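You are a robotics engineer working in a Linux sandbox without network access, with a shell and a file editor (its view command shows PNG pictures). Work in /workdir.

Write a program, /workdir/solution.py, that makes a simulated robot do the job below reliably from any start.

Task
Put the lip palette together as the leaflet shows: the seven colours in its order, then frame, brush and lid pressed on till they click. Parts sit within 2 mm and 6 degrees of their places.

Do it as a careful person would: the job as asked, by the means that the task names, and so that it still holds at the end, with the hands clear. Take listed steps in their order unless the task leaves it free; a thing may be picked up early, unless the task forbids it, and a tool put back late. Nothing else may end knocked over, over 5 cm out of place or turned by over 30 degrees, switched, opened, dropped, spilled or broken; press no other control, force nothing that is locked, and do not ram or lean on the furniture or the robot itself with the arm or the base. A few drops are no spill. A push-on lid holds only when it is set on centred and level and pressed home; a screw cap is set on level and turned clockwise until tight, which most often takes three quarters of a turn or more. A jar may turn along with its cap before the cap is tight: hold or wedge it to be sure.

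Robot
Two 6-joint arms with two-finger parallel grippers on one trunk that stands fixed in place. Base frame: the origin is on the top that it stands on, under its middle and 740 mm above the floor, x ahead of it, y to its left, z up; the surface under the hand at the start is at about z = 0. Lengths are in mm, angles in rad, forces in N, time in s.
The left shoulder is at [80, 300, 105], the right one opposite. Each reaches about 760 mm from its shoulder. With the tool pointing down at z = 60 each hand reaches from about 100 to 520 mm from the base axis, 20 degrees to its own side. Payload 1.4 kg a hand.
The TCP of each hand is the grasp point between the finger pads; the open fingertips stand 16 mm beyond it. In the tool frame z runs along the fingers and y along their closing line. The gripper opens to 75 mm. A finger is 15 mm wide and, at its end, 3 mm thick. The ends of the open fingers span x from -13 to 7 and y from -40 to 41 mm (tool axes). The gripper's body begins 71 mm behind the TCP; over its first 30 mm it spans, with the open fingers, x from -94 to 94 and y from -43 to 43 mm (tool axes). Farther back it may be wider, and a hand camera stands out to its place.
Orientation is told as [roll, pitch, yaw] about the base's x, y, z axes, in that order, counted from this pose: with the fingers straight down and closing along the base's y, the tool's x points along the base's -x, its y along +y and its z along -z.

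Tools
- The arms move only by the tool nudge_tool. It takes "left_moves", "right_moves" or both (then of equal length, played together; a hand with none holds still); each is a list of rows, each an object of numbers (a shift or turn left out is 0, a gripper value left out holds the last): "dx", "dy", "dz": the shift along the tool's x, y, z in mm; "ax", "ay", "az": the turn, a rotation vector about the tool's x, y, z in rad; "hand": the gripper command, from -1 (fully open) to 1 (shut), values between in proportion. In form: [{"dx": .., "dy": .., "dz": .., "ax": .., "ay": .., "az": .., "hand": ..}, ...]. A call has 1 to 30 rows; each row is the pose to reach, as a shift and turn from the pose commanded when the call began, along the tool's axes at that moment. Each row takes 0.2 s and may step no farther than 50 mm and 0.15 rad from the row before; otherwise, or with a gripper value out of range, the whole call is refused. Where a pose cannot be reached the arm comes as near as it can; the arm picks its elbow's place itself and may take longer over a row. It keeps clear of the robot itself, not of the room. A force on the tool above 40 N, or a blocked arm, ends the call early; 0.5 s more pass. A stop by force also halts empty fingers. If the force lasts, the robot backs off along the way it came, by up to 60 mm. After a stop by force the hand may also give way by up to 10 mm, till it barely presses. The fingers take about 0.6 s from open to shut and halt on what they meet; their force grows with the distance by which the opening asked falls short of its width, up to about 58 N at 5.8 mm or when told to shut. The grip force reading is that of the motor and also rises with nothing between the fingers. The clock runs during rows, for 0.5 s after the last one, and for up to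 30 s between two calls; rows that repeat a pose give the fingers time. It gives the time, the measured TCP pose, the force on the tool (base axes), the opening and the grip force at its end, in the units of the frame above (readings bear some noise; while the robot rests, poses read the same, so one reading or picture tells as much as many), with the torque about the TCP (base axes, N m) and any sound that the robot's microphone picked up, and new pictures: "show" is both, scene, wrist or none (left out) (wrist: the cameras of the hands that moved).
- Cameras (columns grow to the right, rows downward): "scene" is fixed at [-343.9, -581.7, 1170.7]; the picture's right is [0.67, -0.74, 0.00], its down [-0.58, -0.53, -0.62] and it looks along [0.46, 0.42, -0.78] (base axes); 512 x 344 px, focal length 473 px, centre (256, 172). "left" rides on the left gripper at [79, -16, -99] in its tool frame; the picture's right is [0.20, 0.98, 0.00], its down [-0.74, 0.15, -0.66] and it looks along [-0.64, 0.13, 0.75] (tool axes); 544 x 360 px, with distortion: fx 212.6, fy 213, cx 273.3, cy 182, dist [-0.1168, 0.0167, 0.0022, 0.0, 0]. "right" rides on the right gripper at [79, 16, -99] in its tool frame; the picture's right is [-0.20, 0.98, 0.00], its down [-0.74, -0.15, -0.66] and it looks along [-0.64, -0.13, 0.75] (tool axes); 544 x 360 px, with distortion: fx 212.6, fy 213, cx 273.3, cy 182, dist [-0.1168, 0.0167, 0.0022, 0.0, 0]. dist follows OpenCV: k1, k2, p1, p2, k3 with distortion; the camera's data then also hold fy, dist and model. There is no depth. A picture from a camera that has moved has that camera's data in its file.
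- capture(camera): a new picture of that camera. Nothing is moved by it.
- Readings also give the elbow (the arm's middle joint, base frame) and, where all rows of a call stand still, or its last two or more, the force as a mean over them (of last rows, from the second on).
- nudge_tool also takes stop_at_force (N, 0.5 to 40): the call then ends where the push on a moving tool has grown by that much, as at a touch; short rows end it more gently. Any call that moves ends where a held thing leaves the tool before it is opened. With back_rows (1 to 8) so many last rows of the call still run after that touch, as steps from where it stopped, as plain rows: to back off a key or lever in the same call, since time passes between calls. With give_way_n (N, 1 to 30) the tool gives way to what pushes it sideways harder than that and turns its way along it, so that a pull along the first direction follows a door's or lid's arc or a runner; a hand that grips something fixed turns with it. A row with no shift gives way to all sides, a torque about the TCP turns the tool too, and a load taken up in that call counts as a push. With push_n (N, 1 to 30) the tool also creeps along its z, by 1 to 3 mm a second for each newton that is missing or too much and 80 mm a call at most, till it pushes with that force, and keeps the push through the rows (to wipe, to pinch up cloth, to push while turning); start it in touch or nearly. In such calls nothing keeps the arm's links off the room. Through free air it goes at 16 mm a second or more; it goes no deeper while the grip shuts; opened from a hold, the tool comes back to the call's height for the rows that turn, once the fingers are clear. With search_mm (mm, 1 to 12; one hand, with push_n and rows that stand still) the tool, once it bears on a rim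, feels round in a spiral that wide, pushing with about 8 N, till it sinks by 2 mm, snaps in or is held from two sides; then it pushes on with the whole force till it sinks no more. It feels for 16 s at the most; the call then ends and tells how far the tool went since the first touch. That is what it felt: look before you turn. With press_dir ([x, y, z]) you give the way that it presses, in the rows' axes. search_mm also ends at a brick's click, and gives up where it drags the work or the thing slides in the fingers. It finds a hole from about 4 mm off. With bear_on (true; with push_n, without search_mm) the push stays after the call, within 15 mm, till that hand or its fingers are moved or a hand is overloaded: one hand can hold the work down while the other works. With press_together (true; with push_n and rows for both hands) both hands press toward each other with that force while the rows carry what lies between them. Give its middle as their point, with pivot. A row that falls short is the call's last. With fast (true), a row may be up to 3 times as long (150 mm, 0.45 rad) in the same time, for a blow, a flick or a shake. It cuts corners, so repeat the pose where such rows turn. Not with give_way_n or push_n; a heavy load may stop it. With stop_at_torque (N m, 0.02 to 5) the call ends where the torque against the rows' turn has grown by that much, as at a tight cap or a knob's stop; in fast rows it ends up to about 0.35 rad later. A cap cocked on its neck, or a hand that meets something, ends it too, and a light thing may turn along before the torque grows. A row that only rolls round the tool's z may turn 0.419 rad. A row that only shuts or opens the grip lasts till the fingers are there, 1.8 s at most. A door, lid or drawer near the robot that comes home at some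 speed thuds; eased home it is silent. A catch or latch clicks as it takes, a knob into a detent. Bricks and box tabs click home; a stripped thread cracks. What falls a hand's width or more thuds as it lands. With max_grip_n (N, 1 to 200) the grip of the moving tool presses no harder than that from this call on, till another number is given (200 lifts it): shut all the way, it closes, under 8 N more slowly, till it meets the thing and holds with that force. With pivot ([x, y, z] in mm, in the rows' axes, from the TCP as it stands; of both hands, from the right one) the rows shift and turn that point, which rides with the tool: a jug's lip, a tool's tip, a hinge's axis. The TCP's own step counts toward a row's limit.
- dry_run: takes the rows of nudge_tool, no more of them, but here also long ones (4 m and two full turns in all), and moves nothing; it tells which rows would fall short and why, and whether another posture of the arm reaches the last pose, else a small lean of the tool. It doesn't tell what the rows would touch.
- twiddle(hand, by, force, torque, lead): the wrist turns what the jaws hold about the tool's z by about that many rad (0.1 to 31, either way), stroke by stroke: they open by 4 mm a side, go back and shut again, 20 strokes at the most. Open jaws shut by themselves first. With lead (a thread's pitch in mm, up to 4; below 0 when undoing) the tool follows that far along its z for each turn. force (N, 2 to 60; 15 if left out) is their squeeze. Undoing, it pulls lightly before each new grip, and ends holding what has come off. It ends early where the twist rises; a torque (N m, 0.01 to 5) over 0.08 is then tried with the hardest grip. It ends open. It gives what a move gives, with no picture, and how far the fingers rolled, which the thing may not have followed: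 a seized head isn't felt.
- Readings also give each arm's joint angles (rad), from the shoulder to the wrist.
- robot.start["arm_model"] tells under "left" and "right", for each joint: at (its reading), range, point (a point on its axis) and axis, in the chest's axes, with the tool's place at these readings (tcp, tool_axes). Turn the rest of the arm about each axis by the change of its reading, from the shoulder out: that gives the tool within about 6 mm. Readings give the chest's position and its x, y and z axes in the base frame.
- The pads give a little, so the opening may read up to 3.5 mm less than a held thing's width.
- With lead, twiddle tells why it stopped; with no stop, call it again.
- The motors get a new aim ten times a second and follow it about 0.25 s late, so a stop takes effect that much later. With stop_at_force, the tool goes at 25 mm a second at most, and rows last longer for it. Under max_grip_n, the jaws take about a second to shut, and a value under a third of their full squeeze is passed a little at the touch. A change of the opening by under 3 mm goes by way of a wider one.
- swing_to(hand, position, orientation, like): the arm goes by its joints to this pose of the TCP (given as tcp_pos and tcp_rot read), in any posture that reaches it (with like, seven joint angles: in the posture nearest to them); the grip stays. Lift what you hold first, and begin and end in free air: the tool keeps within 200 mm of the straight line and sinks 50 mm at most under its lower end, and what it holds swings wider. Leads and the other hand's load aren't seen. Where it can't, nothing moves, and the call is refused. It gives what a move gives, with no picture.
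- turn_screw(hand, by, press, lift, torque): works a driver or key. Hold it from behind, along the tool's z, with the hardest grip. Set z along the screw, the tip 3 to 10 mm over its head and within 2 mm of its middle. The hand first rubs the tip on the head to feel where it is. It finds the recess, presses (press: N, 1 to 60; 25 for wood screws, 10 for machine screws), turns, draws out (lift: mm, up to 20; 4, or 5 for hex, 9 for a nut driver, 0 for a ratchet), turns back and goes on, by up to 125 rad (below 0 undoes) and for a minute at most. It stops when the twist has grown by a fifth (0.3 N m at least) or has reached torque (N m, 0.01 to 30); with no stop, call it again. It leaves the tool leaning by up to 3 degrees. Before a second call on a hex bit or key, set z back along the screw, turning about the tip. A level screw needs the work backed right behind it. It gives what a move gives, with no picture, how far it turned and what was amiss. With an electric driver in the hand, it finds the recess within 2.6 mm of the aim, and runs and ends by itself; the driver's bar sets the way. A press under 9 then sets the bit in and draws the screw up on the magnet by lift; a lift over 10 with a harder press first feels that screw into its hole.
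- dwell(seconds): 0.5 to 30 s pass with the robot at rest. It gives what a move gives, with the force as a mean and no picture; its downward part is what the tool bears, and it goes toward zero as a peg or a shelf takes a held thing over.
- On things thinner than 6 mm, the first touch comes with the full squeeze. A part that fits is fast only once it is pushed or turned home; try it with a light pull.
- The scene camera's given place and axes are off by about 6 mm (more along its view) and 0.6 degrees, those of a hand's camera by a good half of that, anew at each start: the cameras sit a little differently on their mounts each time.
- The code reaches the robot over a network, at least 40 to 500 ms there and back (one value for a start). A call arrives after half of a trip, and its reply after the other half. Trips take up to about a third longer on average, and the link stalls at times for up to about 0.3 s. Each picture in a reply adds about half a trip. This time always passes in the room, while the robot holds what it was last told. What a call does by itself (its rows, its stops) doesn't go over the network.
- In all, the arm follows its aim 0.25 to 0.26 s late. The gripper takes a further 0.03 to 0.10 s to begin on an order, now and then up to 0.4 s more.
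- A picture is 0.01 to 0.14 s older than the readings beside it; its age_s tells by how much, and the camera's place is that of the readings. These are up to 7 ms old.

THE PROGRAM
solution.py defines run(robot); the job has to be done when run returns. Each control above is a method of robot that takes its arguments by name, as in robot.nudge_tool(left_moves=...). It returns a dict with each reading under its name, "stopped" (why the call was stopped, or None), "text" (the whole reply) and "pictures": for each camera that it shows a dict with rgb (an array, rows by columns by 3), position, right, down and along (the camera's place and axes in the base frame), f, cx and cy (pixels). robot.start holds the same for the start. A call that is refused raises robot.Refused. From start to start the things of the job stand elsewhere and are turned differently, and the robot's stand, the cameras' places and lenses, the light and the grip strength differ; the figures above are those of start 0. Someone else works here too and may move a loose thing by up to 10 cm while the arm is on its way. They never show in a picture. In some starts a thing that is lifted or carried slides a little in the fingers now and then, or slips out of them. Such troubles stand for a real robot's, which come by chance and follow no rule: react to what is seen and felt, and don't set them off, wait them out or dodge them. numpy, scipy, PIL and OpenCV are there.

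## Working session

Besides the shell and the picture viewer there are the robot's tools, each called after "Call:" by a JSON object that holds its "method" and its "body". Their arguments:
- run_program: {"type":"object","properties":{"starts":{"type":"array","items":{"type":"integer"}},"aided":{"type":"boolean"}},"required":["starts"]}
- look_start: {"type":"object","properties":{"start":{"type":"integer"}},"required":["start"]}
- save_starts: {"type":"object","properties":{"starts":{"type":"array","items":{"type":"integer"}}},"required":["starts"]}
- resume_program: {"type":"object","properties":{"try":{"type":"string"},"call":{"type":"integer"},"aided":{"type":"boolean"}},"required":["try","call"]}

Start 0 reads:
time: 0.0
left_tcp_pos: [397.1, 297.1, 109.0]
left_tcp_rot: [-0.003, 0.023, 0.0]
left_wrist_force: [-0.7, -0.1, -0.6]
left_wrist_torque: [0.01, 0.0, -0.01]
left_width: 74.8
left_finger_force: 0.0
left_joint angles: [0.007, 0.449, 0.0, 1.342, 1.374, 1.567, 0.007]
left_elbow: [193.1, 297.5, 343.5]
right_tcp_pos: [398.8, -296.7, 117.4]
right_tcp_rot: [0.001, 0.03, -0.002]
right_wrist_force: [-0.4, 1.3, -0.2]
right_wrist_torque: [0.0, 0.01, 0.02]
right_width: 74.7
right_finger_force: 0.1
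right_joint angles: [0.007, 0.464, 0.0, 1.288, 1.419, 1.567, 0.009]
right_elbow: [197.8, -298.9, 339.4]
chest position: [0.0, -0.0, 105.1]
chest axes: [[1.0, 0.0, 0.0], [0.0, 1.0, 0.0], [0.0, 0.0, 1.0]]
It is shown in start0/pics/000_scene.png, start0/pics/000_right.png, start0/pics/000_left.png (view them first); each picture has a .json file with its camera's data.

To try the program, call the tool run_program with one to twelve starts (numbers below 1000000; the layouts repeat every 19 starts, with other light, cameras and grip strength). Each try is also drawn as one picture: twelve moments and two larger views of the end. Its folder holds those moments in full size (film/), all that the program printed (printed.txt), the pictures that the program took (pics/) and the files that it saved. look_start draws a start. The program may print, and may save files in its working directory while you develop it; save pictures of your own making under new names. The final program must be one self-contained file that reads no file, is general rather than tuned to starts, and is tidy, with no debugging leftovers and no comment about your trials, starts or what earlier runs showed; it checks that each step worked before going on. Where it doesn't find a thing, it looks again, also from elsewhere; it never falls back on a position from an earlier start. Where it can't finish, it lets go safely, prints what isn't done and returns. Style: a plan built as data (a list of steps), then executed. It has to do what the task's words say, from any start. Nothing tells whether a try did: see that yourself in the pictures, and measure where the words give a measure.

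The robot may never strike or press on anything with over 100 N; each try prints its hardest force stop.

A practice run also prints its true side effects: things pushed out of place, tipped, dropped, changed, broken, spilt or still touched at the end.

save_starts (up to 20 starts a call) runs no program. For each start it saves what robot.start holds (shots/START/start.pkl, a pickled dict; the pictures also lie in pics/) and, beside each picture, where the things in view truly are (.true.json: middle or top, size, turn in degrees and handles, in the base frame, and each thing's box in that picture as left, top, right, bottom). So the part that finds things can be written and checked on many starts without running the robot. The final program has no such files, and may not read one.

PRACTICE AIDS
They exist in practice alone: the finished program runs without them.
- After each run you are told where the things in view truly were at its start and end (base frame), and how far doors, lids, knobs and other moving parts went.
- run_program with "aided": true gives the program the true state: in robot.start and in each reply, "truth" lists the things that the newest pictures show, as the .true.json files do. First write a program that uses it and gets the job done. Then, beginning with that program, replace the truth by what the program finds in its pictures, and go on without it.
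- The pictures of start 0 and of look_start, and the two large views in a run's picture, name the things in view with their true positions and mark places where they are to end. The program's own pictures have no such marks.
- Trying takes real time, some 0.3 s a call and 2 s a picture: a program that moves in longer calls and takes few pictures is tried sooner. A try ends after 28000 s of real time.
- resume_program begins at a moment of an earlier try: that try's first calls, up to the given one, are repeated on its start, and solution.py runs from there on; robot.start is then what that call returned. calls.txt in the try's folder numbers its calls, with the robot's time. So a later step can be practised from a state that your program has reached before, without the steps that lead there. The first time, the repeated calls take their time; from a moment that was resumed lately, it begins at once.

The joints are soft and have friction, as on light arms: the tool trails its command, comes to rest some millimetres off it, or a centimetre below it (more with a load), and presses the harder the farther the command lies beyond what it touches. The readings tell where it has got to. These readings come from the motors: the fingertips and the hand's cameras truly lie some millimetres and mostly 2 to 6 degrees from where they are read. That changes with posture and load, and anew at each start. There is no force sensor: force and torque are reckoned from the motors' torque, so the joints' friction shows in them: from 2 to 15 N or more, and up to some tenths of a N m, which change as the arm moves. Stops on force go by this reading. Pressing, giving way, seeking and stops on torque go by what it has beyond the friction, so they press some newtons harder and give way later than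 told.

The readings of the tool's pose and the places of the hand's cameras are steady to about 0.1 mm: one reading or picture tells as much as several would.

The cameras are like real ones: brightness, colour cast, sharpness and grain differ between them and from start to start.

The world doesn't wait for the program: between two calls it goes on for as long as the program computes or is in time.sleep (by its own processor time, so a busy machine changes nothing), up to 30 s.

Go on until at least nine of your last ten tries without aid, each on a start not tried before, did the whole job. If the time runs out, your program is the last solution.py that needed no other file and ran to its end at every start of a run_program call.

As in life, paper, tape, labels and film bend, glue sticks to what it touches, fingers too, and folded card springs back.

```bash
cd /workdir; ls -laR . | head -50; cat start0/pics/*.json; nproc; free -g; python3 --version; pip list 2>/dev/null
```

```text
.:
total 16
drwxr-xr-x  4 agent agent 4096 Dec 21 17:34 .
drwxr-xr-x 22 root  root  4096 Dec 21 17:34 ..
drwxr-xr-x  2 agent agent 4096 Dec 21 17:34 pics
drwxr-xr-x  3 agent agent 4096 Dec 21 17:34 start0

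./pics:
total 8
drwxr-xr-x 2 agent agent 4096 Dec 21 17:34 .
drwxr-xr-x 4 agent agent 4096 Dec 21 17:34 ..

./start0:
total 12
drwxr-xr-x 3 agent agent 4096 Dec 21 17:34 .
drwxr-xr-x 4 agent agent 4096 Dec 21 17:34 ..
drwxr-xr-x 2 agent agent 4096 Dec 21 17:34 pics

./start0/pics:
total 744
drwxr-xr-x 2 agent agent   4096 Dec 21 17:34 .
drwxr-xr-x 3 agent agent   4096 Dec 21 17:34 ..
-rw-r--r-- 1 agent agent    269 Jan  1  1970 000_left.json
-rw-r--r-- 1 agent agent 231668 Jan  1  1970 000_left.png
-rw-r--r-- 1 agent agent    273 Jan  1  1970 000_right.json
-rw-r--r-- 1 agent agent 232366 Jan  1  1970 000_right.png
-rw-r--r-- 1 agent agent    196 Jan  1  1970 000_scene.json
-rw-r--r-- 1 agent agent 272000 Jan  1  1970 000_scene.png
{"position": [320.4, 281.1, 210.2], "right": [-0.2033, 0.9791, 0.0004], "down": [0.7526, 0.156, 0.6397], "along": [0.6262, 0.1304, -0.7687], "f": 212.6, "cx": 273.3, "cy": 182.0, "fy": 213.0, "dist": [-0.1168, 0.0167, 0.0022, 0.0, 0], "model": "radial", "age_s": 0.027}{"position": [322.9, -280.5, 219.1], "right": [0.2037, 0.9791, -0.0042], "down": [0.7572, -0.1548, 0.6346], "along": [0.6206, -0.1325, -0.7728], "f": 212.6, "cx": 273.3, "cy": 182.0, "fy": 213.0, "dist": [-0.1168, 0.0167, 0.0022, 0.0, 0], "model": "radial", "age_s": 0.047}{"position": [-343.9, -581.7, 1170.7], "right": [0.6724, -0.7402, 0.0], "down": [-0.5802, -0.527, -0.621], "along": [0.4597, 0.4176, -0.7838], "f": 472.6, "cx": 256.0, "cy": 172.0, "age_s": 0.025}2
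               total        used        free      shared  buff/cache   available
Mem:               3           0           3           0           0           3
Swap:              0           0           0
Python 3.13.15
```

View /workdir/start0/pics/000_scene.png

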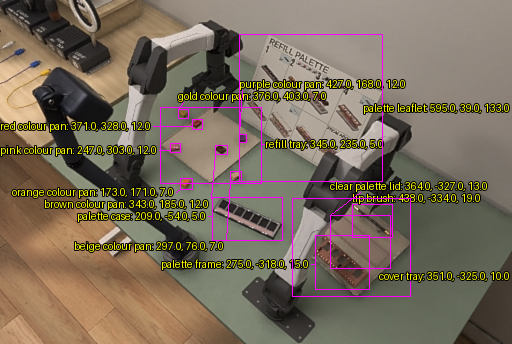

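View /workdir/start0/pics/000_right.png

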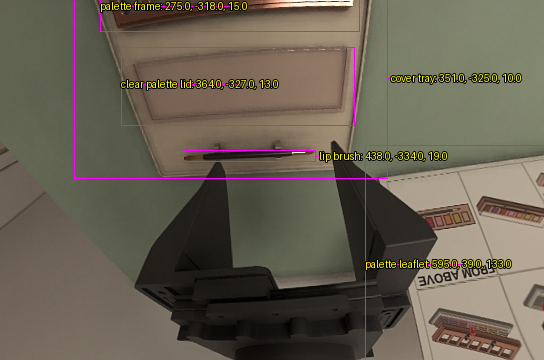

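View /workdir/start0/pics/000_left.png

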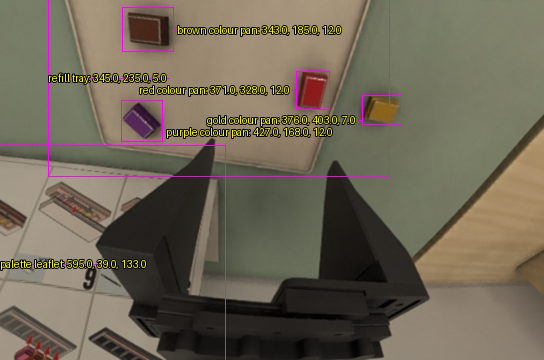

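Call:
{"method": "save_starts", "body": {"starts": [0,1,2,3,4,5,6,7,8,9,10,11,12,13,14,15,16,17,18]}}

```text
shots/0: start.pkl, pics/000_scene.true.json, pics/000_right.true.json, pics/000_left.true.json
shots/1: start.pkl, pics/000_scene.true.json, pics/000_right.true.json, pics/000_left.true.json
shots/2: start.pkl, pics/000_scene.true.json, pics/000_right.true.json, pics/000_left.true.json
shots/3: start.pkl, pics/000_scene.true.json, pics/000_right.true.json, pics/000_left.true.json
shots/4: start.pkl, pics/000_scene.true.json, pics/000_right.true.json, pics/000_left.true.json
shots/5: start.pkl, pics/000_scene.true.json, pics/000_right.true.json, pics/000_left.true.json
shots/6: start.pkl, pics/000_scene.true.json, pics/000_right.true.json, pics/000_left.true.json
shots/7: start.pkl, pics/000_scene.true.json, pics/000_right.true.json, pics/000_left.true.json
shots/8: start.pkl, pics/000_scene.true.json, pics/000_right.true.json, pics/000_left.true.json
shots/9: start.pkl, pics/000_scene.true.json, pics/000_right.true.json, pics/000_left.true.json
shots/10: start.pkl, pics/000_scene.true.json, pics/000_right.true.json, pics/000_left.true.json
shots/11: start.pkl, pics/000_scene.true.json, pics/000_right.true.json, pics/000_left.true.json
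shots/12: start.pkl, pics/000_scene.true.json, pics/000_right.true.json, pics/000_left.true.json
shots/13: start.pkl, pics/000_scene.true.json, pics/000_right.true.json, pics/000_left.true.json
shots/14: start.pkl, pics/000_scene.true.json, pics/000_right.true.json, pics/000_left.true.json
shots/15: start.pkl, pics/000_scene.true.json, pics/000_right.true.json, pics/000_left.true.json
shots/16: start.pkl, pics/000_scene.true.json, pics/000_right.true.json, pics/000_left.true.json
shots/17: start.pkl, pics/000_scene.true.json, pics/000_right.true.json, pics/000_left.true.json
shots/18: start.pkl, pics/000_scene.true.json, pics/000_right.true.json, pics/000_left.true.json
```

Call:
{"method": "look_start", "body": {"start": 1}}

```text
time: 0.0
left_tcp_pos: [397.6, 296.0, 107.1]
left_tcp_rot: [-0.007, 0.026, -0.002]
left_wrist_force: [0.2, 0.5, 0.0]
left_wrist_torque: [0.01, -0.03, 0.0]
left_width: 74.9
left_finger_force: 0.0
left_joint angles: [0.007, 0.452, 0.0, 1.344, 1.37, 1.564, 0.007]
left_elbow: [194.5, 301.3, 342.4]
right_tcp_pos: [397.4, -296.4, 118.0]
right_tcp_rot: [0.004, 0.035, 0.002]
right_wrist_force: [-1.3, -0.2, -0.5]
right_wrist_torque: [0.03, 0.0, 0.02]
right_width: 74.9
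right_finger_force: 0.0
right_joint angles: [0.009, 0.463, 0.0, 1.286, 1.426, 1.567, 0.007]
right_elbow: [197.2, -299.4, 341.4]
chest position: [-0.0, 0.1, 104.9]
chest axes: [[1.0, 0.0, 0.0], [0.0, 1.0, 0.0], [0.0, 0.0, 1.0]]
pictures: runs/002_start1/pics/000_scene.png, runs/002_start1/pics/000_right.png, runs/002_start1/pics/000_left.png
```

```bash
cd /workdir; ls -R shots/0 runs; python3 -c "
import pickle,json
s=pickle.load(open('shots/0/start.pkl','rb'))
for k,v in s.items():
    if k=='pictures':
        for c,p in v.items(): print(c,{a:(b if a!='rgb' else b.shape) for a,b in p.items()})
    else: print(k,v)
"; cat shots/0/pics/000_scene.true.json
```

```text
runs:
002_start1

runs/002_start1:
pics

runs/002_start1/pics:
000_left.json
000_left.png
000_right.json
000_right.png
000_scene.json
000_scene.png

shots/0:
pics
start.pkl

shots/0/pics:
000_left.json
000_left.png
000_left.true.json
000_right.json
000_right.png
000_right.true.json
000_scene.json
000_scene.png
000_scene.true.json
stopped None
text time: 0.0
left_tcp_pos: [397.1, 297.1, 109.0]
left_tcp_rot: [-0.003, 0.023, 0.0]
left_wrist_force: [-0.7, -0.1, -0.6]
left_wrist_torque: [0.01, 0.0, -0.01]
left_width: 74.8
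left_finger_force: 0.0
left_joint angles: [0.007, 0.449, 0.0, 1.342, 1.374, 1.567, 0.007]
left_elbow: [193.1, 297.5, 343.5]
right_tcp_pos: [398.8, -296.7, 117.4]
right_tcp_rot: [0.001, 0.03, -0.002]
right_wrist_force: [-0.4, 1.3, -0.2]
right_wrist_torque: [0.0, 0.01, 0.02]
right_width: 74.7
right_finger_force: 0.1
right_joint angles: [0.007, 0.464, 0.0, 1.288, 1.419, 1.567, 0.009]
right_elbow: [197.8, -298.9, 339.4]
chest position: [0.0, -0.0, 105.1]
chest axes: [[1.0, 0.0, 0.0], [0.0, 1.0, 0.0], [0.0, 0.0, 1.0]]
time 0.0
left_tcp_pos [397.1, 297.1, 109.0]
left_tcp_rot [-0.003, 0.023, 0.0]
left_wrist_force [-0.7, -0.1, -0.6]
left_wrist_torque [0.01, 0.0, -0.01]
left_width 74.8
left_finger_force 0.0
left_joint angles [0.007, 0.449, 0.0, 1.342, 1.374, 1.567, 0.007]
left_elbow [193.1, 297.5, 343.5]
right_tcp_pos [398.8, -296.7, 117.4]
right_tcp_rot [0.001, 0.03, -0.002]
right_wrist_force [-0.4, 1.3, -0.2]
right_wrist_torque [0.0, 0.01, 0.02]
right_width 74.7
right_finger_force 0.1
right_joint angles [0.007, 0.464, 0.0, 1.288, 1.419, 1.567, 0.009]
right_elbow [197.8, -298.9, 339.4]
chest position [0.0, -0.0, 105.1]
chest axes [[1.0, 0.0, 0.0], [0.0, 1.0, 0.0], [0.0, 0.0, 1.0]]
scene {'position': array([-343.9, -581.7, 1170.7]), 'right': array([ 0.6724, -0.7402,  0.    ]), 'down': array([-0.5802, -0.527 , -0.621 ]), 'along': array([ 0.4597,  0.4176, -0.7838]), 'f': 472.6, 'cx': 256.0, 'cy': 172.0, 'age_s': 0.025, 'rgb': (344, 512, 3)}
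right {'position': array([ 322.9, -280.5,  219.1]), 'right': array([ 0.2037,  0.9791, -0.0042]), 'down': array([ 0.7572, -0.1548,  0.6346]), 'along': array([ 0.6206, -0.1325, -0.7728]), 'f': 212.6, 'cx': 273.3, 'cy': 182.0, 'fy': 213.0, 'dist': array([-0.1168,  0.0167,  0.0022,  0.    ,  0.    ]), 'model': 'radial', 'age_s': 0.047, 'rgb': (360, 544, 3)}
left {'position': array([320.4, 281.1, 210.2]), 'right': array([-2.033e-01,  9.791e-01,  4.000e-04]), 'down': array([0.7526, 0.156 , 0.6397]), 'along': array([ 0.6262,  0.1304, -0.7687]), 'f': 212.6, 'cx': 273.3, 'cy': 182.0, 'fy': 213.0, 'dist': array([-0.1168,  0.0167,  0.0022,  0.    ,  0.    ]), 'model': 'radial', 'age_s': 0.027, 'rgb': (360, 544, 3)}
arm_model {'left': {'at': [0.00681, 0.44803, 0.0, 1.34286, 1.37323, 1.56765, 0.00681], 'range': [[-2.58309, 3.01942], [-1.53589, 2.05949], [0.0, 0.0], [0.03491, 3.05433], [-1.53589, 1.53589], [0.03491, 3.10669], [-2.05949, 2.05949]], 'point': [[60.0, 300.0, -40.9], [80.0, 299.8, 0.0], [80.0, 299.8, 0.0], [194.4, 299.1, 238.0], [446.6, 297.3, 243.0], [484.4, 297.1, 168.1], [444.1, 297.3, 133.7]], 'axis': [[0.0, 0.0, -1.0], [0.0068, 1.0, 0.0], [0.0, 0.0, 0.0], [0.0068, 1.0, 0.0], [0.0068, 1.0, 0.0], [0.9997, -0.0068, -0.0227], [0.0227, 0.003, 0.9997]], 'slides': [False, False, False, False, False, False, False], 'tcp': [397.1, 296.9, 3.8], 'tool_axes': [[-0.9997, 0.0, 0.0227], [-0.0001, 1.0, -0.003], [-0.0227, -0.003, -0.9997]]}, 'right': {'at': [0.0075, 0.46338, 0.0, 1.28858, 1.4193, 1.568, 0.00873], 'range': [[-2.58309, 3.01942], [-1.53589, 2.05949], [0.0, 0.0], [0.03491, 3.05433], [-1.53589, 1.53589], [0.03491, 3.10669], [-2.05949, 2.05949]], 'point': [[60.0, -300.0, -40.9], [80.0, -299.8, 0.0], [80.0, -299.8, 0.0], [198.0, -298.9, 236.2], [449.8, -297.0, 251.0], [487.1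, -296.8, 175.9], [446.6, -297.0, 141.8]], 'axis': [[0.0, 0.0, 1.0], [-0.0075, 1.0, 0.0], [0.0, 0.0, 0.0], [-0.0075, 1.0, 0.0], [-0.0075, 1.0, 0.0], [-0.9995, -0.0075, 0.0298], [-0.0299, 0.0026, -0.9996]], 'slides': [False, False, False, False, False, False, False], 'tcp': [398.7, -296.6, 12.2], 'tool_axes': [[-0.9996, 0.0012, 0.0299], [0.0013, 1.0, 0.0026], [-0.0299, 0.0026, -0.9996]]}}
{"time_s": 0.0, "things": [{"name": "palette case", "centre": [209.0, -54.0, 5.0], "size": [204.0, 58.0, 9.0], "yaw": -76.0, "tilt": 0, "foot_top_z": [0.0, 9.0], "box": [212, 197, 282, 240]}, {"name": "beige colour pan", "centre": [297.0, 76.0, 7.0], "size": [22.0, 30.0, 14.0], "yaw": -106.0, "tilt": 0, "foot_top_z": [0.0, 14.0], "box": [230, 171, 241, 181]}, {"name": "gold colour pan", "centre": [376.0, 403.0, 7.0], "size": [22.0, 30.0, 14.0], "yaw": -178.0, "tilt": 0, "foot_top_z": [0.0, 14.0], "box": [178, 109, 188, 118]}, {"name": "orange colour pan", "centre": [173.0, 171.0, 7.0], "size": [22.0, 30.0, 14.0], "yaw": 100.0, "tilt": 0, "foot_top_z": [0.0, 14.0], "box": [180, 178, 192, 189]}, {"name": "pink colour pan", "centre": [247.0, 303.0, 12.0], "size": [22.0, 30.0, 14.0], "yaw": -124.0, "tilt": 0, "foot_top_z": [5.0, 19.0], "box": [170, 143, 180, 152]}, {"name": "red colour pan", "centre": [371.0, 328.0, 12.0], "size": [22.0, 30.0, 14.0], "yaw": 93.0, "tilt": 0, "foot_top_z": [5.0, 19.0], "box": [192, 119, 202, 129]}, {"name": "purple colour pan", "centre": [427.0, 168.0, 12.0], "size": [22.0, 30.0, 14.0], "yaw": 134.0, "tilt": 0, "foot_top_z": [5.0, 19.0], "box": [239, 134, 246, 142]}, {"name": "brown colour pan", "centre": [343.0, 185.0, 12.0], "size": [22.0, 30.0, 14.0], "yaw": -1.0, "tilt": 0, "foot_top_z": [5.0, 19.0], "box": [215, 145, 227, 154]}, {"name": "palette frame",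 "centre": [275.0, -318.0, 15.0], "size": [204.0, 58.0, 20.0], "yaw": -96.0, "tilt": 0, "foot_top_z": [5.0, 25.0], "box": [315, 235, 369, 289]}, {"name": "lip brush", "centre": [438.0, -334.0, 19.0], "size": [150.0, 8.0, 8.0], "yaw": -96.0, "tilt": 11, "foot_top_z": [14.0, 24.0], "box": [352, 204, 392, 237]}, {"name": "clear palette lid", "centre": [364.0, -327.0, 13.0], "size": [204.0, 58.0, 17.0], "yaw": -96.0, "tilt": 0, "foot_top_z": [5.0, 22.0], "box": [330, 215, 390, 268]}, {"name": "cover tray", "centre": [351.0, -325.0, 10.0], "size": [240.0, 240.0, 20.0], "yaw": -96.0, "tilt": 0, "foot_top_z": [0.0, 20.0], "box": [292, 198, 410, 296]}, {"name": "refill tray", "centre": [345.0, 235.0, 5.0], "size": [240.0, 240.0, 9.0], "yaw": -90.0, "tilt": 0, "foot_top_z": [0.0, 9.0], "box": [160, 107, 261, 183]}, {"name": "palette leaflet", "centre": [595.0, 39.0, 133.0], "size": [420.0, 193.0, 265.0], "yaw": -89.0, "tilt": 0, "foot_top_z": [0.0, 265.0], "box": [239, 34, 382, 181]}]}
```

View /workdir/runs/002_start1/pics/000_scene.png

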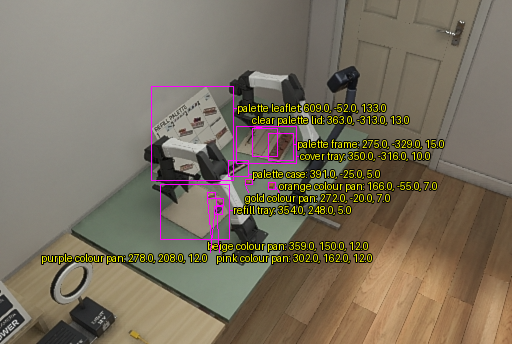

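```bash
cd /workdir; mkdir -p tmp; python3 -c "
import pickle,json,numpy as np
from PIL import Image
ims=[]
for i in range(19):
    s=pickle.load(open(f'shots/{i}/start.pkl','rb'))
    t=json.load(open(f'shots/{i}/pics/000_scene.true.json'))
    d={x['name']:x for x in t['things']}
    for c in ('left','right'):
        for x in json.load(open(f'shots/{i}/pics/000_{c}.true.json'))['things']: d.setdefault(x['name'],x)
    print(i,s['pictures']['scene']['position'],s['pictures']['scene']['f'],s['pictures']['left']['f'],s['pictures']['left']['rgb'].shape, s['left_tcp_pos'],s['right_tcp_pos'])
    for n,x in d.items(): print('    ',n,x['centre'],x['size'],x['yaw'],x['tilt'])
    ims.append(s['pictures']['scene']['rgb'])
ims.append(ims[0]*0)
for k in range(0,20,4):
    Image.fromarray(np.vstack([np.hstack(ims[k:k+2]),np.hstack(ims[k+2:k+4])])).resize((1536,1032),Image.LANCZOS).save(f'tmp/scenes{k//4}.png')
"
```

```text
0 [-343.9 -581.7 1170.7] 472.6 212.6 (360, 544, 3) [397.1, 297.1, 109.0] [398.8, -296.7, 117.4]
     palette case [209.0, -54.0, 5.0] [204.0, 58.0, 9.0] -76.0 0
     beige colour pan [297.0, 76.0, 7.0] [22.0, 30.0, 14.0] -106.0 0
     gold colour pan [376.0, 403.0, 7.0] [22.0, 30.0, 14.0] -178.0 0
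     orange colour pan [173.0, 171.0, 7.0] [22.0, 30.0, 14.0] 100.0 0
     pink colour pan [247.0, 303.0, 12.0] [22.0, 30.0, 14.0] -124.0 0
     red colour pan [371.0, 328.0, 12.0] [22.0, 30.0, 14.0] 93.0 0
     purple colour pan [427.0, 168.0, 12.0] [22.0, 30.0, 14.0] 134.0 0
     brown colour pan [343.0, 185.0, 12.0] [22.0, 30.0, 14.0] -1.0 0
     palette frame [275.0, -318.0, 15.0] [204.0, 58.0, 20.0] -96.0 0
     lip brush [438.0, -334.0, 19.0] [150.0, 8.0, 8.0] -96.0 11
     clear palette lid [364.0, -327.0, 13.0] [204.0, 58.0, 17.0] -96.0 0
     cover tray [351.0, -325.0, 10.0] [240.0, 240.0, 20.0] -96.0 0
     refill tray [345.0, 235.0, 5.0] [240.0, 240.0, 9.0] -90.0 0
     palette leaflet [595.0, 39.0, 133.0] [420.0, 193.0, 265.0] -89.0 0
1 [-618.7 1346.  1459.6] 472.6 212.6 (360, 544, 3) [397.6, 296.0, 107.1] [397.4, -296.4, 118.0]
     palette case [391.0, -25.0, 5.0] [204.0, 58.0, 9.0] -104.0 0
     beige colour pan [359.0, 150.0, 12.0] [22.0, 30.0, 14.0] -37.0 0
     gold colour pan [272.0, -20.0, 7.0] [22.0, 30.0, 14.0] 116.0 0
     orange colour pan [166.0, -55.0, 7.0] [22.0, 30.0, 14.0] -167.0 0
     pink colour pan [302.0, 162.0, 12.0] [22.0, 30.0, 14.0] -109.0 0
     purple colour pan [278.0, 208.0, 12.0] [22.0, 30.0, 14.0] 3.0 0
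     palette frame [275.0, -329.0, 15.0] [204.0, 58.0, 20.0] -80.0 0
     lip brush [436.0, -301.0, 19.0] [150.0, 8.0, 8.0] -80.0 11
     clear palette lid [363.0, -313.0, 13.0] [204.0, 58.0, 17.0] -80.0 0
     refill tray [354.0, 248.0, 5.0] [240.0, 240.0, 9.0] -93.0 0
     cover tray [350.0, -316.0, 10.0] [240.0, 240.0, 20.0] -80.0 0
     palette leaflet [609.0, -52.0, 133.0] [420.0, 193.0, 265.0] -88.0 0
2 [ -65.4  -17.9 1021.1] 433.0 212.6 (360, 544, 3) [397.8, 296.6, 106.9] [396.7, -296.6, 118.5]
     palette case [375.0, 38.0, 5.0] [204.0, 58.0, 9.0] 1.0 0
     beige colour pan [136.0, 100.0, 7.0] [22.0, 30.0, 14.0] -33.0 0
     gold colour pan [351.0, 335.0, 12.0] [22.0, 30.0, 14.0] 162.0 0
     orange colour pan [411.0, 255.0, 12.0] [22.0, 30.0, 14.0] 38.0 0
     pink colour pan [255.0, 308.0, 12.0] [22.0, 30.0, 14.0] 78.0 0
     red colour pan [308.0, 202.0, 12.0] [22.0, 30.0, 14.0] -178.0 0
     purple colour pan [354.0, -37.0, 7.0] [22.0, 30.0, 14.0] -140.0 0
     brown colour pan [231.0, -46.0, 7.0] [22.0, 30.0, 14.0] -48.0 0
     palette frame [222.0, -123.0, 10.0] [204.0, 58.0, 20.0] 178.0 0
     lip brush [411.0, -306.0, 19.0] [150.0, 8.0, 8.0] -73.0 11
     clear palette lid [341.0, -328.0, 13.0] [204.0, 58.0, 17.0] -73.0 0
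     refill tray [344.0, 240.0, 5.0] [240.0, 240.0, 9.0] -86.0 0
     cover tray [328.0, -332.0, 10.0] [240.0, 240.0, 20.0] -73.0 0
     palette leaflet [609.0, -60.0, 133.0] [420.0, 193.0, 265.0] -93.0 0
3 [-363.  -401.5  707.7] 461.8 212.6 (360, 544, 3) [397.5, 296.6, 109.5] [397.3, -296.5, 117.8]
     palette case [315.0, 170.0, 5.0] [204.0, 58.0, 9.0] -90.0 0
     beige colour pan [380.0, 547.0, 12.0] [22.0, 30.0, 14.0] 68.0 0
     gold colour pan [249.0, 220.0, 7.0] [22.0, 30.0, 14.0] -17.0 0
     orange colour pan [462.0, 151.0, 7.0] [22.0, 30.0, 14.0] 133.0 0
     pink colour pan [331.0, 453.0, 12.0] [22.0, 30.0, 14.0] 52.0 0
     red colour pan [400.0, 255.0, 7.0] [22.0, 30.0, 14.0] 46.0 0
     purple colour pan [115.0, 447.0, 7.0] [22.0, 30.0, 14.0] -149.0 0
     brown colour pan [92.0, 527.0, 7.0] [22.0, 30.0, 14.0] 77.0 0
     palette frame [283.0, -83.0, 15.0] [204.0, 58.0, 20.0] -90.0 0
     lip brush [447.0, -82.0, 19.0] [150.0, 8.0, 8.0] -90.0 11
     clear palette lid [373.0, -82.0, 13.0] [204.0, 58.0, 17.0] -90.0 0
     refill tray [359.0, 447.0, 5.0] [240.0, 240.0, 9.0] -95.0 0
     cover tray [359.0, -82.0, 10.0] [240.0, 240.0, 20.0] -90.0 0
     palette leaflet [614.0, 126.0, 133.0] [420.0, 193.0, 265.0] -91.0 0
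4 [  -5.8 -104.1 1090.7] 418.1 212.6 (360, 544, 3) [188.0, 628.9, 108.9] [397.7, -296.2, 118.1]
     palette case [315.0, 270.0, 5.0] [204.0, 58.0, 9.0] -90.0 0
     beige colour pan [395.0, 492.0, 12.0] [22.0, 30.0, 14.0] 169.0 0
     gold colour pan [159.0, 465.0, 7.0] [22.0, 30.0, 14.0] 146.0 0
     orange colour pan [189.0, 391.0, 7.0] [22.0, 30.0, 14.0] 144.0 0
     pink colour pan [392.0, 304.0, 7.0] [22.0, 30.0, 14.0] 167.0 0
     red colour pan [377.0, 377.0, 7.0] [22.0, 30.0, 14.0] -22.0 0
     purple colour pan [213.0, 679.0, 7.0] [22.0, 30.0, 14.0] -54.0 0
     brown colour pan [168.0, 334.0, 7.0] [22.0, 30.0, 14.0] 172.0 0
     palette frame [169.0, 152.0, 10.0] [204.0, 58.0, 20.0] 41.0 0
     lip brush [386.0, 13.0, 19.0] [150.0, 8.0, 8.0] -76.0 11
     clear palette lid [314.0, -4.0, 13.0] [204.0, 58.0, 17.0] -76.0 0
     refill tray [345.0, 535.0, 5.0] [240.0, 240.0, 9.0] -90.0 0
     cover tray [300.0, -7.0, 10.0] [240.0, 240.0, 20.0] -76.0 0
5 [-65.4  72.1 979.5] 428.7 212.6 (360, 544, 3) [397.1, 296.3, 106.9] [398.8, -296.4, 116.7]
     palette case [356.0, -8.0, 5.0] [204.0, 58.0, 9.0] 63.0 0
     beige colour pan [383.0, 170.0, 12.0] [22.0, 30.0, 14.0] 152.0 0
     gold colour pan [316.0, 297.0, 12.0] [22.0, 30.0, 14.0] -79.0 0
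     orange colour pan [212.0, 320.0, 7.0] [22.0, 30.0, 14.0] -130.0 0
     pink colour pan [433.0, 172.0, 12.0] [22.0, 30.0, 14.0] -70.0 0
     red colour pan [417.0, 295.0, 12.0] [22.0, 30.0, 14.0] 173.0 0
     purple colour pan [459.0, 249.0, 12.0] [22.0, 30.0, 14.0] 84.0 0
     brown colour pan [175.0, 248.0, 7.0] [22.0, 30.0, 14.0] 5.0 0
     palette frame [286.0, -306.0, 15.0] [204.0, 58.0, 20.0] -91.0 0
     lip brush [450.0, -310.0, 19.0] [150.0, 8.0, 8.0] -91.0 11
     clear palette lid [376.0, -308.0, 13.0] [204.0, 58.0, 17.0] -91.0 0
     cover tray [362.0, -308.0, 10.0] [240.0, 240.0, 20.0] -91.0 0
     refill tray [358.0, 247.0, 5.0] [240.0, 240.0, 9.0] -85.0 0
     palette leaflet [603.0, -38.0, 133.0] [420.0, 193.0, 265.0] -89.0 0
6 [  92.6   28.8 1079. ] 415.6 212.6 (360, 544, 3) [398.5, 296.7, 116.7] [396.7, -297.4, 118.7]
     palette case [318.0, -115.0, 5.0] [204.0, 58.0, 9.0] 96.0 0
     beige colour pan [227.0, 327.0, 7.0] [22.0, 30.0, 14.0] -9.0 0
     gold colour pan [409.0, -28.0, 7.0] [22.0, 30.0, 14.0] 83.0 0
     orange colour pan [165.0, 94.0, 7.0] [22.0, 30.0, 14.0] -79.0 0
     pink colour pan [250.0, 161.0, 12.0] [22.0, 30.0, 14.0] -108.0 0
     red colour pan [424.0, 242.0, 12.0] [22.0, 30.0, 14.0] -125.0 0
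     purple colour pan [443.0, 80.0, 12.0] [22.0, 30.0, 14.0] -97.0 0
     brown colour pan [366.0, 183.0, 12.0] [22.0, 30.0, 14.0] -117.0 0
     palette frame [193.0, -110.0, 10.0] [204.0, 58.0, 20.0] 112.0 0
     lip brush [431.0, -384.0, 19.0] [150.0, 8.0, 8.0] -96.0 11
     clear palette lid [358.0, -376.0, 13.0] [204.0, 58.0, 17.0] -96.0 0
     cover tray [344.0, -375.0, 10.0] [240.0, 240.0, 20.0] -96.0 0
     refill tray [348.0, 184.0, 5.0] [240.0, 240.0, 9.0] -90.0 0
     palette leaflet [613.0, -84.0, 133.0] [420.0, 193.0, 265.0] -94.0 0
7 [-279.   446.3  704.1] 472.6 212.6 (360, 544, 3) [397.5, 300.0, 109.4] [394.9, -297.1, 121.1]
     palette case [233.0, -192.0, 5.0] [204.0, 58.0, 9.0] -168.0 0
     beige colour pan [284.0, -51.0, 7.0] [22.0, 30.0, 14.0] -116.0 0
     gold colour pan [201.0, 182.0, 7.0] [22.0, 30.0, 14.0] 19.0 0
     orange colour pan [415.0, 47.0, 12.0] [22.0, 30.0, 14.0] -171.0 0
     pink colour pan [309.0, 307.0, 7.0] [22.0, 30.0, 14.0] -155.0 0
     red colour pan [255.0, 63.0, 12.0] [22.0, 30.0, 14.0] -137.0 0
     purple colour pan [247.0, -108.0, 7.0] [22.0, 30.0, 14.0] 158.0 0
     brown colour pan [448.0, -121.0, 7.0] [22.0, 30.0, 14.0] 37.0 0
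     palette frame [269.0, -395.0, 15.0] [204.0, 58.0, 20.0] -90.0 0
     lip brush [433.0, -395.0, 19.0] [150.0, 8.0, 8.0] -90.0 11
     clear palette lid [359.0, -395.0, 13.0] [204.0, 58.0, 17.0] -90.0 0
     cover tray [345.0, -395.0, 10.0] [240.0, 240.0, 20.0] -90.0 0
     refill tray [331.0, 121.0, 5.0] [240.0, 240.0, 9.0] -102.0 0
     palette leaflet [621.0, -139.0, 133.0] [420.0, 193.0, 265.0] -88.0 0
8 [  76.7  -62.4 1073.6] 366.3 212.6 (360, 544, 3) [393.2, 296.5, 107.5] [399.2, -296.6, 116.9]
     palette case [173.0, -1.0, 5.0] [204.0, 58.0, 9.0] -137.0 0
     beige colour pan [331.0, -118.0, 7.0] [22.0, 30.0, 14.0] 58.0 0
     gold colour pan [432.0, 171.0, 12.0] [22.0, 30.0, 14.0] -169.0 0
     orange colour pan [320.0, 214.0, 12.0] [22.0, 30.0, 14.0] 37.0 0
     pink colour pan [369.0, -47.0, 7.0] [22.0, 30.0, 14.0] -114.0 0
     red colour pan [171.0, 141.0, 7.0] [22.0, 30.0, 14.0] 24.0 0
     purple colour pan [365.0, 389.0, 7.0] [22.0, 30.0, 14.0] -88.0 0
     brown colour pan [163.0, 206.0, 7.0] [22.0, 30.0, 14.0] -112.0 0
     palette frame [272.0, -288.0, 15.0] [204.0, 58.0, 20.0] -89.0 0
     lip brush [435.0, -285.0, 19.0] [150.0, 8.0, 8.0] -89.0 11
     clear palette lid [362.0, -286.0, 13.0] [204.0, 58.0, 17.0] -89.0 0
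     refill tray [354.0, 252.0, 5.0] [240.0, 240.0, 9.0] -88.0 0
     cover tray [348.0, -286.0, 10.0] [240.0, 240.0, 20.0] -89.0 0
     palette leaflet [597.0, -29.0, 133.0] [420.0, 193.0, 265.0] -89.0 0
9 [ -15.5 -101.9 1090.2] 372.5 212.6 (360, 544, 3) [397.9, 296.6, 109.8] [397.7, -296.3, 118.8]
     palette case [177.0, 8.0, 5.0] [204.0, 58.0, 9.0] -20.0 0
     beige colour pan [150.0, 195.0, 7.0] [22.0, 30.0, 14.0] 159.0 0
     gold colour pan [273.0, 274.0, 12.0] [22.0, 30.0, 14.0] -54.0 0
     orange colour pan [385.0, 188.0, 12.0] [22.0, 30.0, 14.0] -63.0 0
     pink colour pan [372.0, 272.0, 12.0] [22.0, 30.0, 14.0] -95.0 0
     red colour pan [201.0, 361.0, 12.0] [22.0, 30.0, 14.0] -136.0 0
     purple colour pan [135.0, 460.0, 7.0] [22.0, 30.0, 14.0] -76.0 0
     brown colour pan [237.0, 129.0, 7.0] [22.0, 30.0, 14.0] 147.0 0
     palette frame [228.0, -218.0, 15.0] [204.0, 58.0, 20.0] -96.0 0
     lip brush [391.0, -234.0, 19.0] [150.0, 8.0, 8.0] -96.0 11
     clear palette lid [318.0, -227.0, 13.0] [204.0, 58.0, 17.0] -96.0 0
     refill tray [295.0, 285.0, 5.0] [240.0, 240.0, 9.0] -90.0 0
     cover tray [304.0, -225.0, 10.0] [240.0, 240.0, 20.0] -96.0 0
     palette leaflet [560.0, -27.0, 133.0] [420.0, 193.0, 265.0] -93.0 0
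10 [  -7.3  -57.4 1065.7] 435.0 212.6 (360, 544, 3) [396.6, 296.9, 110.0] [396.8, -296.8, 118.4]
     palette case [186.0, 22.0, 5.0] [204.0, 58.0, 9.0] -90.0 0
     beige colour pan [392.0, 346.0, 12.0] [22.0, 30.0, 14.0] 39.0 0
     gold colour pan [398.0, 29.0, 7.0] [22.0, 30.0, 14.0] 13.0 0
     orange colour pan [268.0, 448.0, 7.0] [22.0, 30.0, 14.0] 36.0 0
     pink colour pan [277.0, -26.0, 7.0] [22.0, 30.0, 14.0] 127.0 0
     red colour pan [256.0, 108.0, 7.0] [22.0, 30.0, 14.0] -139.0 0
     purple colour pan [307.0, 39.0, 7.0] [22.0, 30.0, 14.0] 171.0 0
     brown colour pan [341.0, 243.0, 12.0] [22.0, 30.0, 14.0] 87.0 0
     palette frame [221.0, -255.0, 15.0] [204.0, 58.0, 20.0] -97.0 0
     lip brush [383.0, -275.0, 19.0] [150.0, 8.0, 8.0] -97.0 11
     clear palette lid [310.0, -266.0, 13.0] [204.0, 58.0, 17.0] -97.0 0
     refill tray [295.0, 285.0, 5.0] [240.0, 240.0, 9.0] -90.0 0
     cover tray [296.0, -264.0, 10.0] [240.0, 240.0, 20.0] -97.0 0
     palette leaflet [565.0, 63.0, 133.0] [420.0, 193.0, 265.0] -92.0 0
11 [-94.8  23.1 999. ] 413.6 212.6 (360, 544, 3) [396.0, 297.0, 109.8] [397.4, -296.7, 117.5]
     palette case [278.0, -66.0, 5.0] [204.0, 58.0, 9.0] -112.0 0
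     beige colour pan [205.0, 188.0, 12.0] [22.0, 30.0, 14.0] 0.0 0
     gold colour pan [173.0, 127.0, 7.0] [22.0, 30.0, 14.0] 173.0 0
     orange colour pan [170.0, -144.0, 7.0] [22.0, 30.0, 14.0] -109.0 0
     pink colour pan [406.0, -133.0, 7.0] [22.0, 30.0, 14.0] -69.0 0
     red colour pan [180.0, 57.0, 7.0] [22.0, 30.0, 14.0] 174.0 0
     purple colour pan [385.0, 266.0, 12.0] [22.0, 30.0, 14.0] 113.0 0
     brown colour pan [257.0, 262.0, 12.0] [22.0, 30.0, 14.0] -7.0 0
     palette frame [231.0, -326.0, 15.0] [204.0, 58.0, 20.0] -88.0 0
     lip brush [394.0, -319.0, 19.0] [150.0, 8.0, 8.0] -88.0 11
     clear palette lid [320.0, -322.0, 13.0] [204.0, 58.0, 17.0] -88.0 0
     cover tray [306.0, -323.0, 10.0] [240.0, 240.0, 20.0] -88.0 0
     refill tray [295.0, 235.0, 5.0] [240.0, 240.0, 9.0] -78.0 0
     palette leaflet [550.0, -30.0, 133.0] [420.0, 193.0, 265.0] -90.0 0
12 [  21.3   69.8 1041.4] 386.6 212.6 (360, 544, 3) [398.8, 296.4, 107.0] [398.1, -296.8, 120.1]
     palette case [331.0, -48.0, 5.0] [204.0, 58.0, 9.0] 171.0 0
     beige colour pan [427.0, 339.0, 12.0] [22.0, 30.0, 14.0] 34.0 0
     gold colour pan [371.0, 252.0, 12.0] [22.0, 30.0, 14.0] 23.0 0
     orange colour pan [134.0, 295.0, 7.0] [22.0, 30.0, 14.0] 22.0 0
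     pink colour pan [146.0, 192.0, 7.0] [22.0, 30.0, 14.0] -8.0 0
     red colour pan [265.0, 283.0, 12.0] [22.0, 30.0, 14.0] 168.0 0
     purple colour pan [185.0, 63.0, 7.0] [22.0, 30.0, 14.0] -64.0 0
     brown colour pan [367.0, 301.0, 12.0] [22.0, 30.0, 14.0] 9.0 0
     palette frame [276.0, -280.0, 15.0] [204.0, 58.0, 20.0] -91.0 0
     lip brush [440.0, -282.0, 19.0] [150.0, 8.0, 8.0] -91.0 11
     clear palette lid [366.0, -281.0, 13.0] [204.0, 58.0, 17.0] -91.0 0
     refill tray [353.0, 260.0, 5.0] [240.0, 240.0, 9.0] -94.0 0
     cover tray [352.0, -281.0, 10.0] [240.0, 240.0, 20.0] -91.0 0
     palette leaflet [609.0, -40.0, 133.0] [420.0, 193.0, 265.0] -88.0 0
13 [ -84.4  -78.  1035.3] 434.9 212.6 (360, 544, 3) [398.7, 297.2, 107.3] [397.9, -296.0, 117.9]
     palette case [224.0, -82.0, 5.0] [204.0, 58.0, 9.0] -5.0 0
     beige colour pan [428.0, 193.0, 12.0] [22.0, 30.0, 14.0] 44.0 0
     gold colour pan [253.0, 276.0, 7.0] [22.0, 30.0, 14.0] -152.0 0
     orange colour pan [189.0, 160.0, 7.0] [22.0, 30.0, 14.0] 50.0 0
     pink colour pan [286.0, 332.0, 7.0] [22.0, 30.0, 14.0] -95.0 0
     red colour pan [422.0, 133.0, 12.0] [22.0, 30.0, 14.0] 78.0 0
     purple colour pan [330.0, 217.0, 12.0] [22.0, 30.0, 14.0] 95.0 0
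     brown colour pan [420.0, -226.0, 7.0] [22.0, 30.0, 14.0] 5.0 0
     palette frame [221.0, -196.0, 10.0] [204.0, 58.0, 20.0] -163.0 0
     lip brush [383.0, -406.0, 19.0] [150.0, 8.0, 8.0] -84.0 11
     clear palette lid [310.0, -413.0, 13.0] [204.0, 58.0, 17.0] -84.0 0
     cover tray [296.0, -415.0, 10.0] [240.0, 240.0, 20.0] -84.0 0
     refill tray [345.0, 135.0, 5.0] [240.0, 240.0, 9.0] -90.0 0
     palette leaflet [615.0, -129.0, 133.0] [420.0, 193.0, 265.0] -90.0 0
14 [  25.1  -98.5 1065.8] 356.4 212.6 (360, 544, 3) [395.2, 296.7, 110.0] [396.8, -296.8, 118.3]
     palette case [366.0, 33.0, 5.0] [204.0, 58.0, 9.0] -14.0 0
     beige colour pan [425.0, 378.0, 7.0] [22.0, 30.0, 14.0] 114.0 0
     gold colour pan [321.0, 218.0, 12.0] [22.0, 30.0, 14.0] 94.0 0
     orange colour pan [460.0, -115.0, 7.0] [22.0, 30.0, 14.0] -168.0 0
     pink colour pan [380.0, -59.0, 7.0] [22.0, 30.0, 14.0] -61.0 0
     red colour pan [231.0, 13.0, 7.0] [22.0, 30.0, 14.0] 178.0 0
     brown colour pan [227.0, -52.0, 7.0] [22.0, 30.0, 14.0] -39.0 0
     palette frame [277.0, -272.0, 15.0] [204.0, 58.0, 20.0] -91.0 0
     lip brush [440.0, -275.0, 19.0] [150.0, 8.0, 8.0] -91.0 11
     clear palette lid [367.0, -274.0, 13.0] [204.0, 58.0, 17.0] -91.0 0
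     cover tray [353.0, -273.0, 10.0] [240.0, 240.0, 20.0] -91.0 0
     refill tray [345.0, 235.0, 5.0] [240.0, 240.0, 9.0] -90.0 0
     palette leaflet [592.0, -64.0, 133.0] [420.0, 193.0, 265.0] -90.0 0
15 [ -85.4  168.3 1035.9] 429.1 212.6 (360, 544, 3) [398.4, 297.0, 115.4] [397.7, -296.7, 123.8]
     palette case [283.0, 96.0, 5.0] [204.0, 58.0, 9.0] -165.0 0
     beige colour pan [135.0, 78.0, 7.0] [22.0, 30.0, 14.0] 79.0 0
     gold colour pan [257.0, 275.0, 12.0] [22.0, 30.0, 14.0] 8.0 0
     orange colour pan [347.0, 484.0, 7.0] [22.0, 30.0, 14.0] -143.0 0
     pink colour pan [241.0, -58.0, 7.0] [22.0, 30.0, 14.0] 70.0 0
     red colour pan [202.0, 282.0, 12.0] [22.0, 30.0, 14.0] -34.0 0
     purple colour pan [293.0, 348.0, 12.0] [22.0, 30.0, 14.0] -7.0 0
     brown colour pan [179.0, -59.0, 7.0] [22.0, 30.0, 14.0] 177.0 0
     palette frame [225.0, -243.0, 15.0] [204.0, 58.0, 20.0] -91.0 0
     lip brush [389.0, -245.0, 19.0] [150.0, 8.0, 8.0] -91.0 11
     clear palette lid [315.0, -244.0, 13.0] [204.0, 58.0, 17.0] -91.0 0
     refill tray [295.0, 285.0, 5.0] [240.0, 240.0, 9.0] -90.0 0
     cover tray [301.0, -244.0, 10.0] [240.0, 240.0, 20.0] -91.0 0
     palette leaflet [569.0, -64.0, 133.0] [420.0, 193.0, 265.0] -89.0 0
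16 [  55.  -138.7 1051. ] 413.8 212.6 (360, 544, 3) [396.6, 296.7, 110.3] [397.3, -297.2, 118.2]
     palette case [334.0, 188.0, 5.0] [204.0, 58.0, 9.0] -66.0 0
     beige colour pan [145.0, 349.0, 7.0] [22.0, 30.0, 14.0] -47.0 0
     gold colour pan [336.0, 399.0, 12.0] [22.0, 30.0, 14.0] -9.0 0
     orange colour pan [430.0, 465.0, 12.0] [22.0, 30.0, 14.0] -72.0 0
     pink colour pan [438.0, 126.0, 7.0] [22.0, 30.0, 14.0] -169.0 0
     red colour pan [232.0, 268.0, 7.0] [22.0, 30.0, 14.0] 142.0 0
     purple colour pan [405.0, 370.0, 12.0] [22.0, 30.0, 14.0] 90.0 0
     brown colour pan [90.0, 437.0, 7.0] [22.0, 30.0, 14.0] -95.0 0
     palette frame [135.0, 44.0, 10.0] [204.0, 58.0, 20.0] 97.0 0
     lip brush [442.0, -101.0, 19.0] [150.0, 8.0, 8.0] -95.0 11
     clear palette lid [369.0, -94.0, 13.0] [204.0, 58.0, 17.0] -95.0 0
     refill tray [345.0, 435.0, 5.0] [240.0, 240.0, 9.0] -90.0 0
     cover tray [355.0, -93.0, 10.0] [240.0, 240.0, 20.0] -95.0 0
     palette leaflet [618.0, 134.0, 133.0] [420.0, 193.0, 265.0] -89.0 0
17 [ -21.7   95.9 1101.8] 365.4 212.6 (360, 544, 3) [188.0, 628.0, 107.5] [397.9, -296.6, 116.6]
     palette case [321.0, 279.0, 5.0] [204.0, 58.0, 9.0] -88.0 0
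     beige colour pan [185.0, 381.0, 7.0] [22.0, 30.0, 14.0] 147.0 0
     gold colour pan [159.0, 486.0, 7.0] [22.0, 30.0, 14.0] -129.0 0
     orange colour pan [441.0, 480.0, 12.0] [22.0, 30.0, 14.0] -145.0 0
     pink colour pan [210.0, 185.0, 7.0] [22.0, 30.0, 14.0] -114.0 0
     red colour pan [457.0, 267.0, 7.0] [22.0, 30.0, 14.0] -122.0 0
     purple colour pan [364.0, 614.0, 12.0] [22.0, 30.0, 14.0] 86.0 0
     brown colour pan [462.0, 200.0, 7.0] [22.0, 30.0, 14.0] -132.0 0
     palette frame [144.0, 15.0, 10.0] [204.0, 58.0, 20.0] -64.0 0
     lip brush [453.0, 32.0, 19.0] [150.0, 8.0, 8.0] -90.0 11
     clear palette lid [379.0, 32.0, 13.0] [204.0, 58.0, 17.0] -90.0 0
     refill tray [352.0, 527.0, 5.0] [240.0, 240.0, 9.0] -87.0 0
     cover tray [365.0, 32.0, 10.0] [240.0, 240.0, 20.0] -90.0 0
18 [ -54.   121.2 1411.4] 472.6 212.6 (360, 544, 3) [397.6, 296.4, 111.3] [395.3, -296.9, 120.2]
     palette case [222.0, -88.0, 5.0] [204.0, 58.0, 9.0] -13.0 0
     beige colour pan [371.0, -3.0, 7.0] [22.0, 30.0, 14.0] 59.0 0
     gold colour pan [440.0, 67.0, 7.0] [22.0, 30.0, 14.0] 35.0 0
     orange colour pan [241.0, 427.0, 7.0] [22.0, 30.0, 14.0] -70.0 0
     pink colour pan [387.0, -67.0, 7.0] [22.0, 30.0, 14.0] -88.0 0
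     red colour pan [369.0, 210.0, 12.0] [22.0, 30.0, 14.0] 23.0 0
     purple colour pan [425.0, 321.0, 12.0] [22.0, 30.0, 14.0] -19.0 0
     brown colour pan [266.0, 41.0, 7.0] [22.0, 30.0, 14.0] -75.0 0
     palette frame [276.0, -309.0, 15.0] [204.0, 58.0, 20.0] -90.0 0
     lip brush [440.0, -307.0, 19.0] [150.0, 8.0, 8.0] -90.0 11
     clear palette lid [366.0, -308.0, 13.0] [204.0, 58.0, 17.0] -90.0 0
     cover tray [352.0, -308.0, 10.0] [240.0, 240.0, 20.0] -90.0 0
     refill tray [331.0, 233.0, 5.0] [240.0, 240.0, 9.0] -92.0 0
     palette leaflet [620.0, 93.0, 133.0] [420.0, 193.0, 265.0] -88.0 0
```

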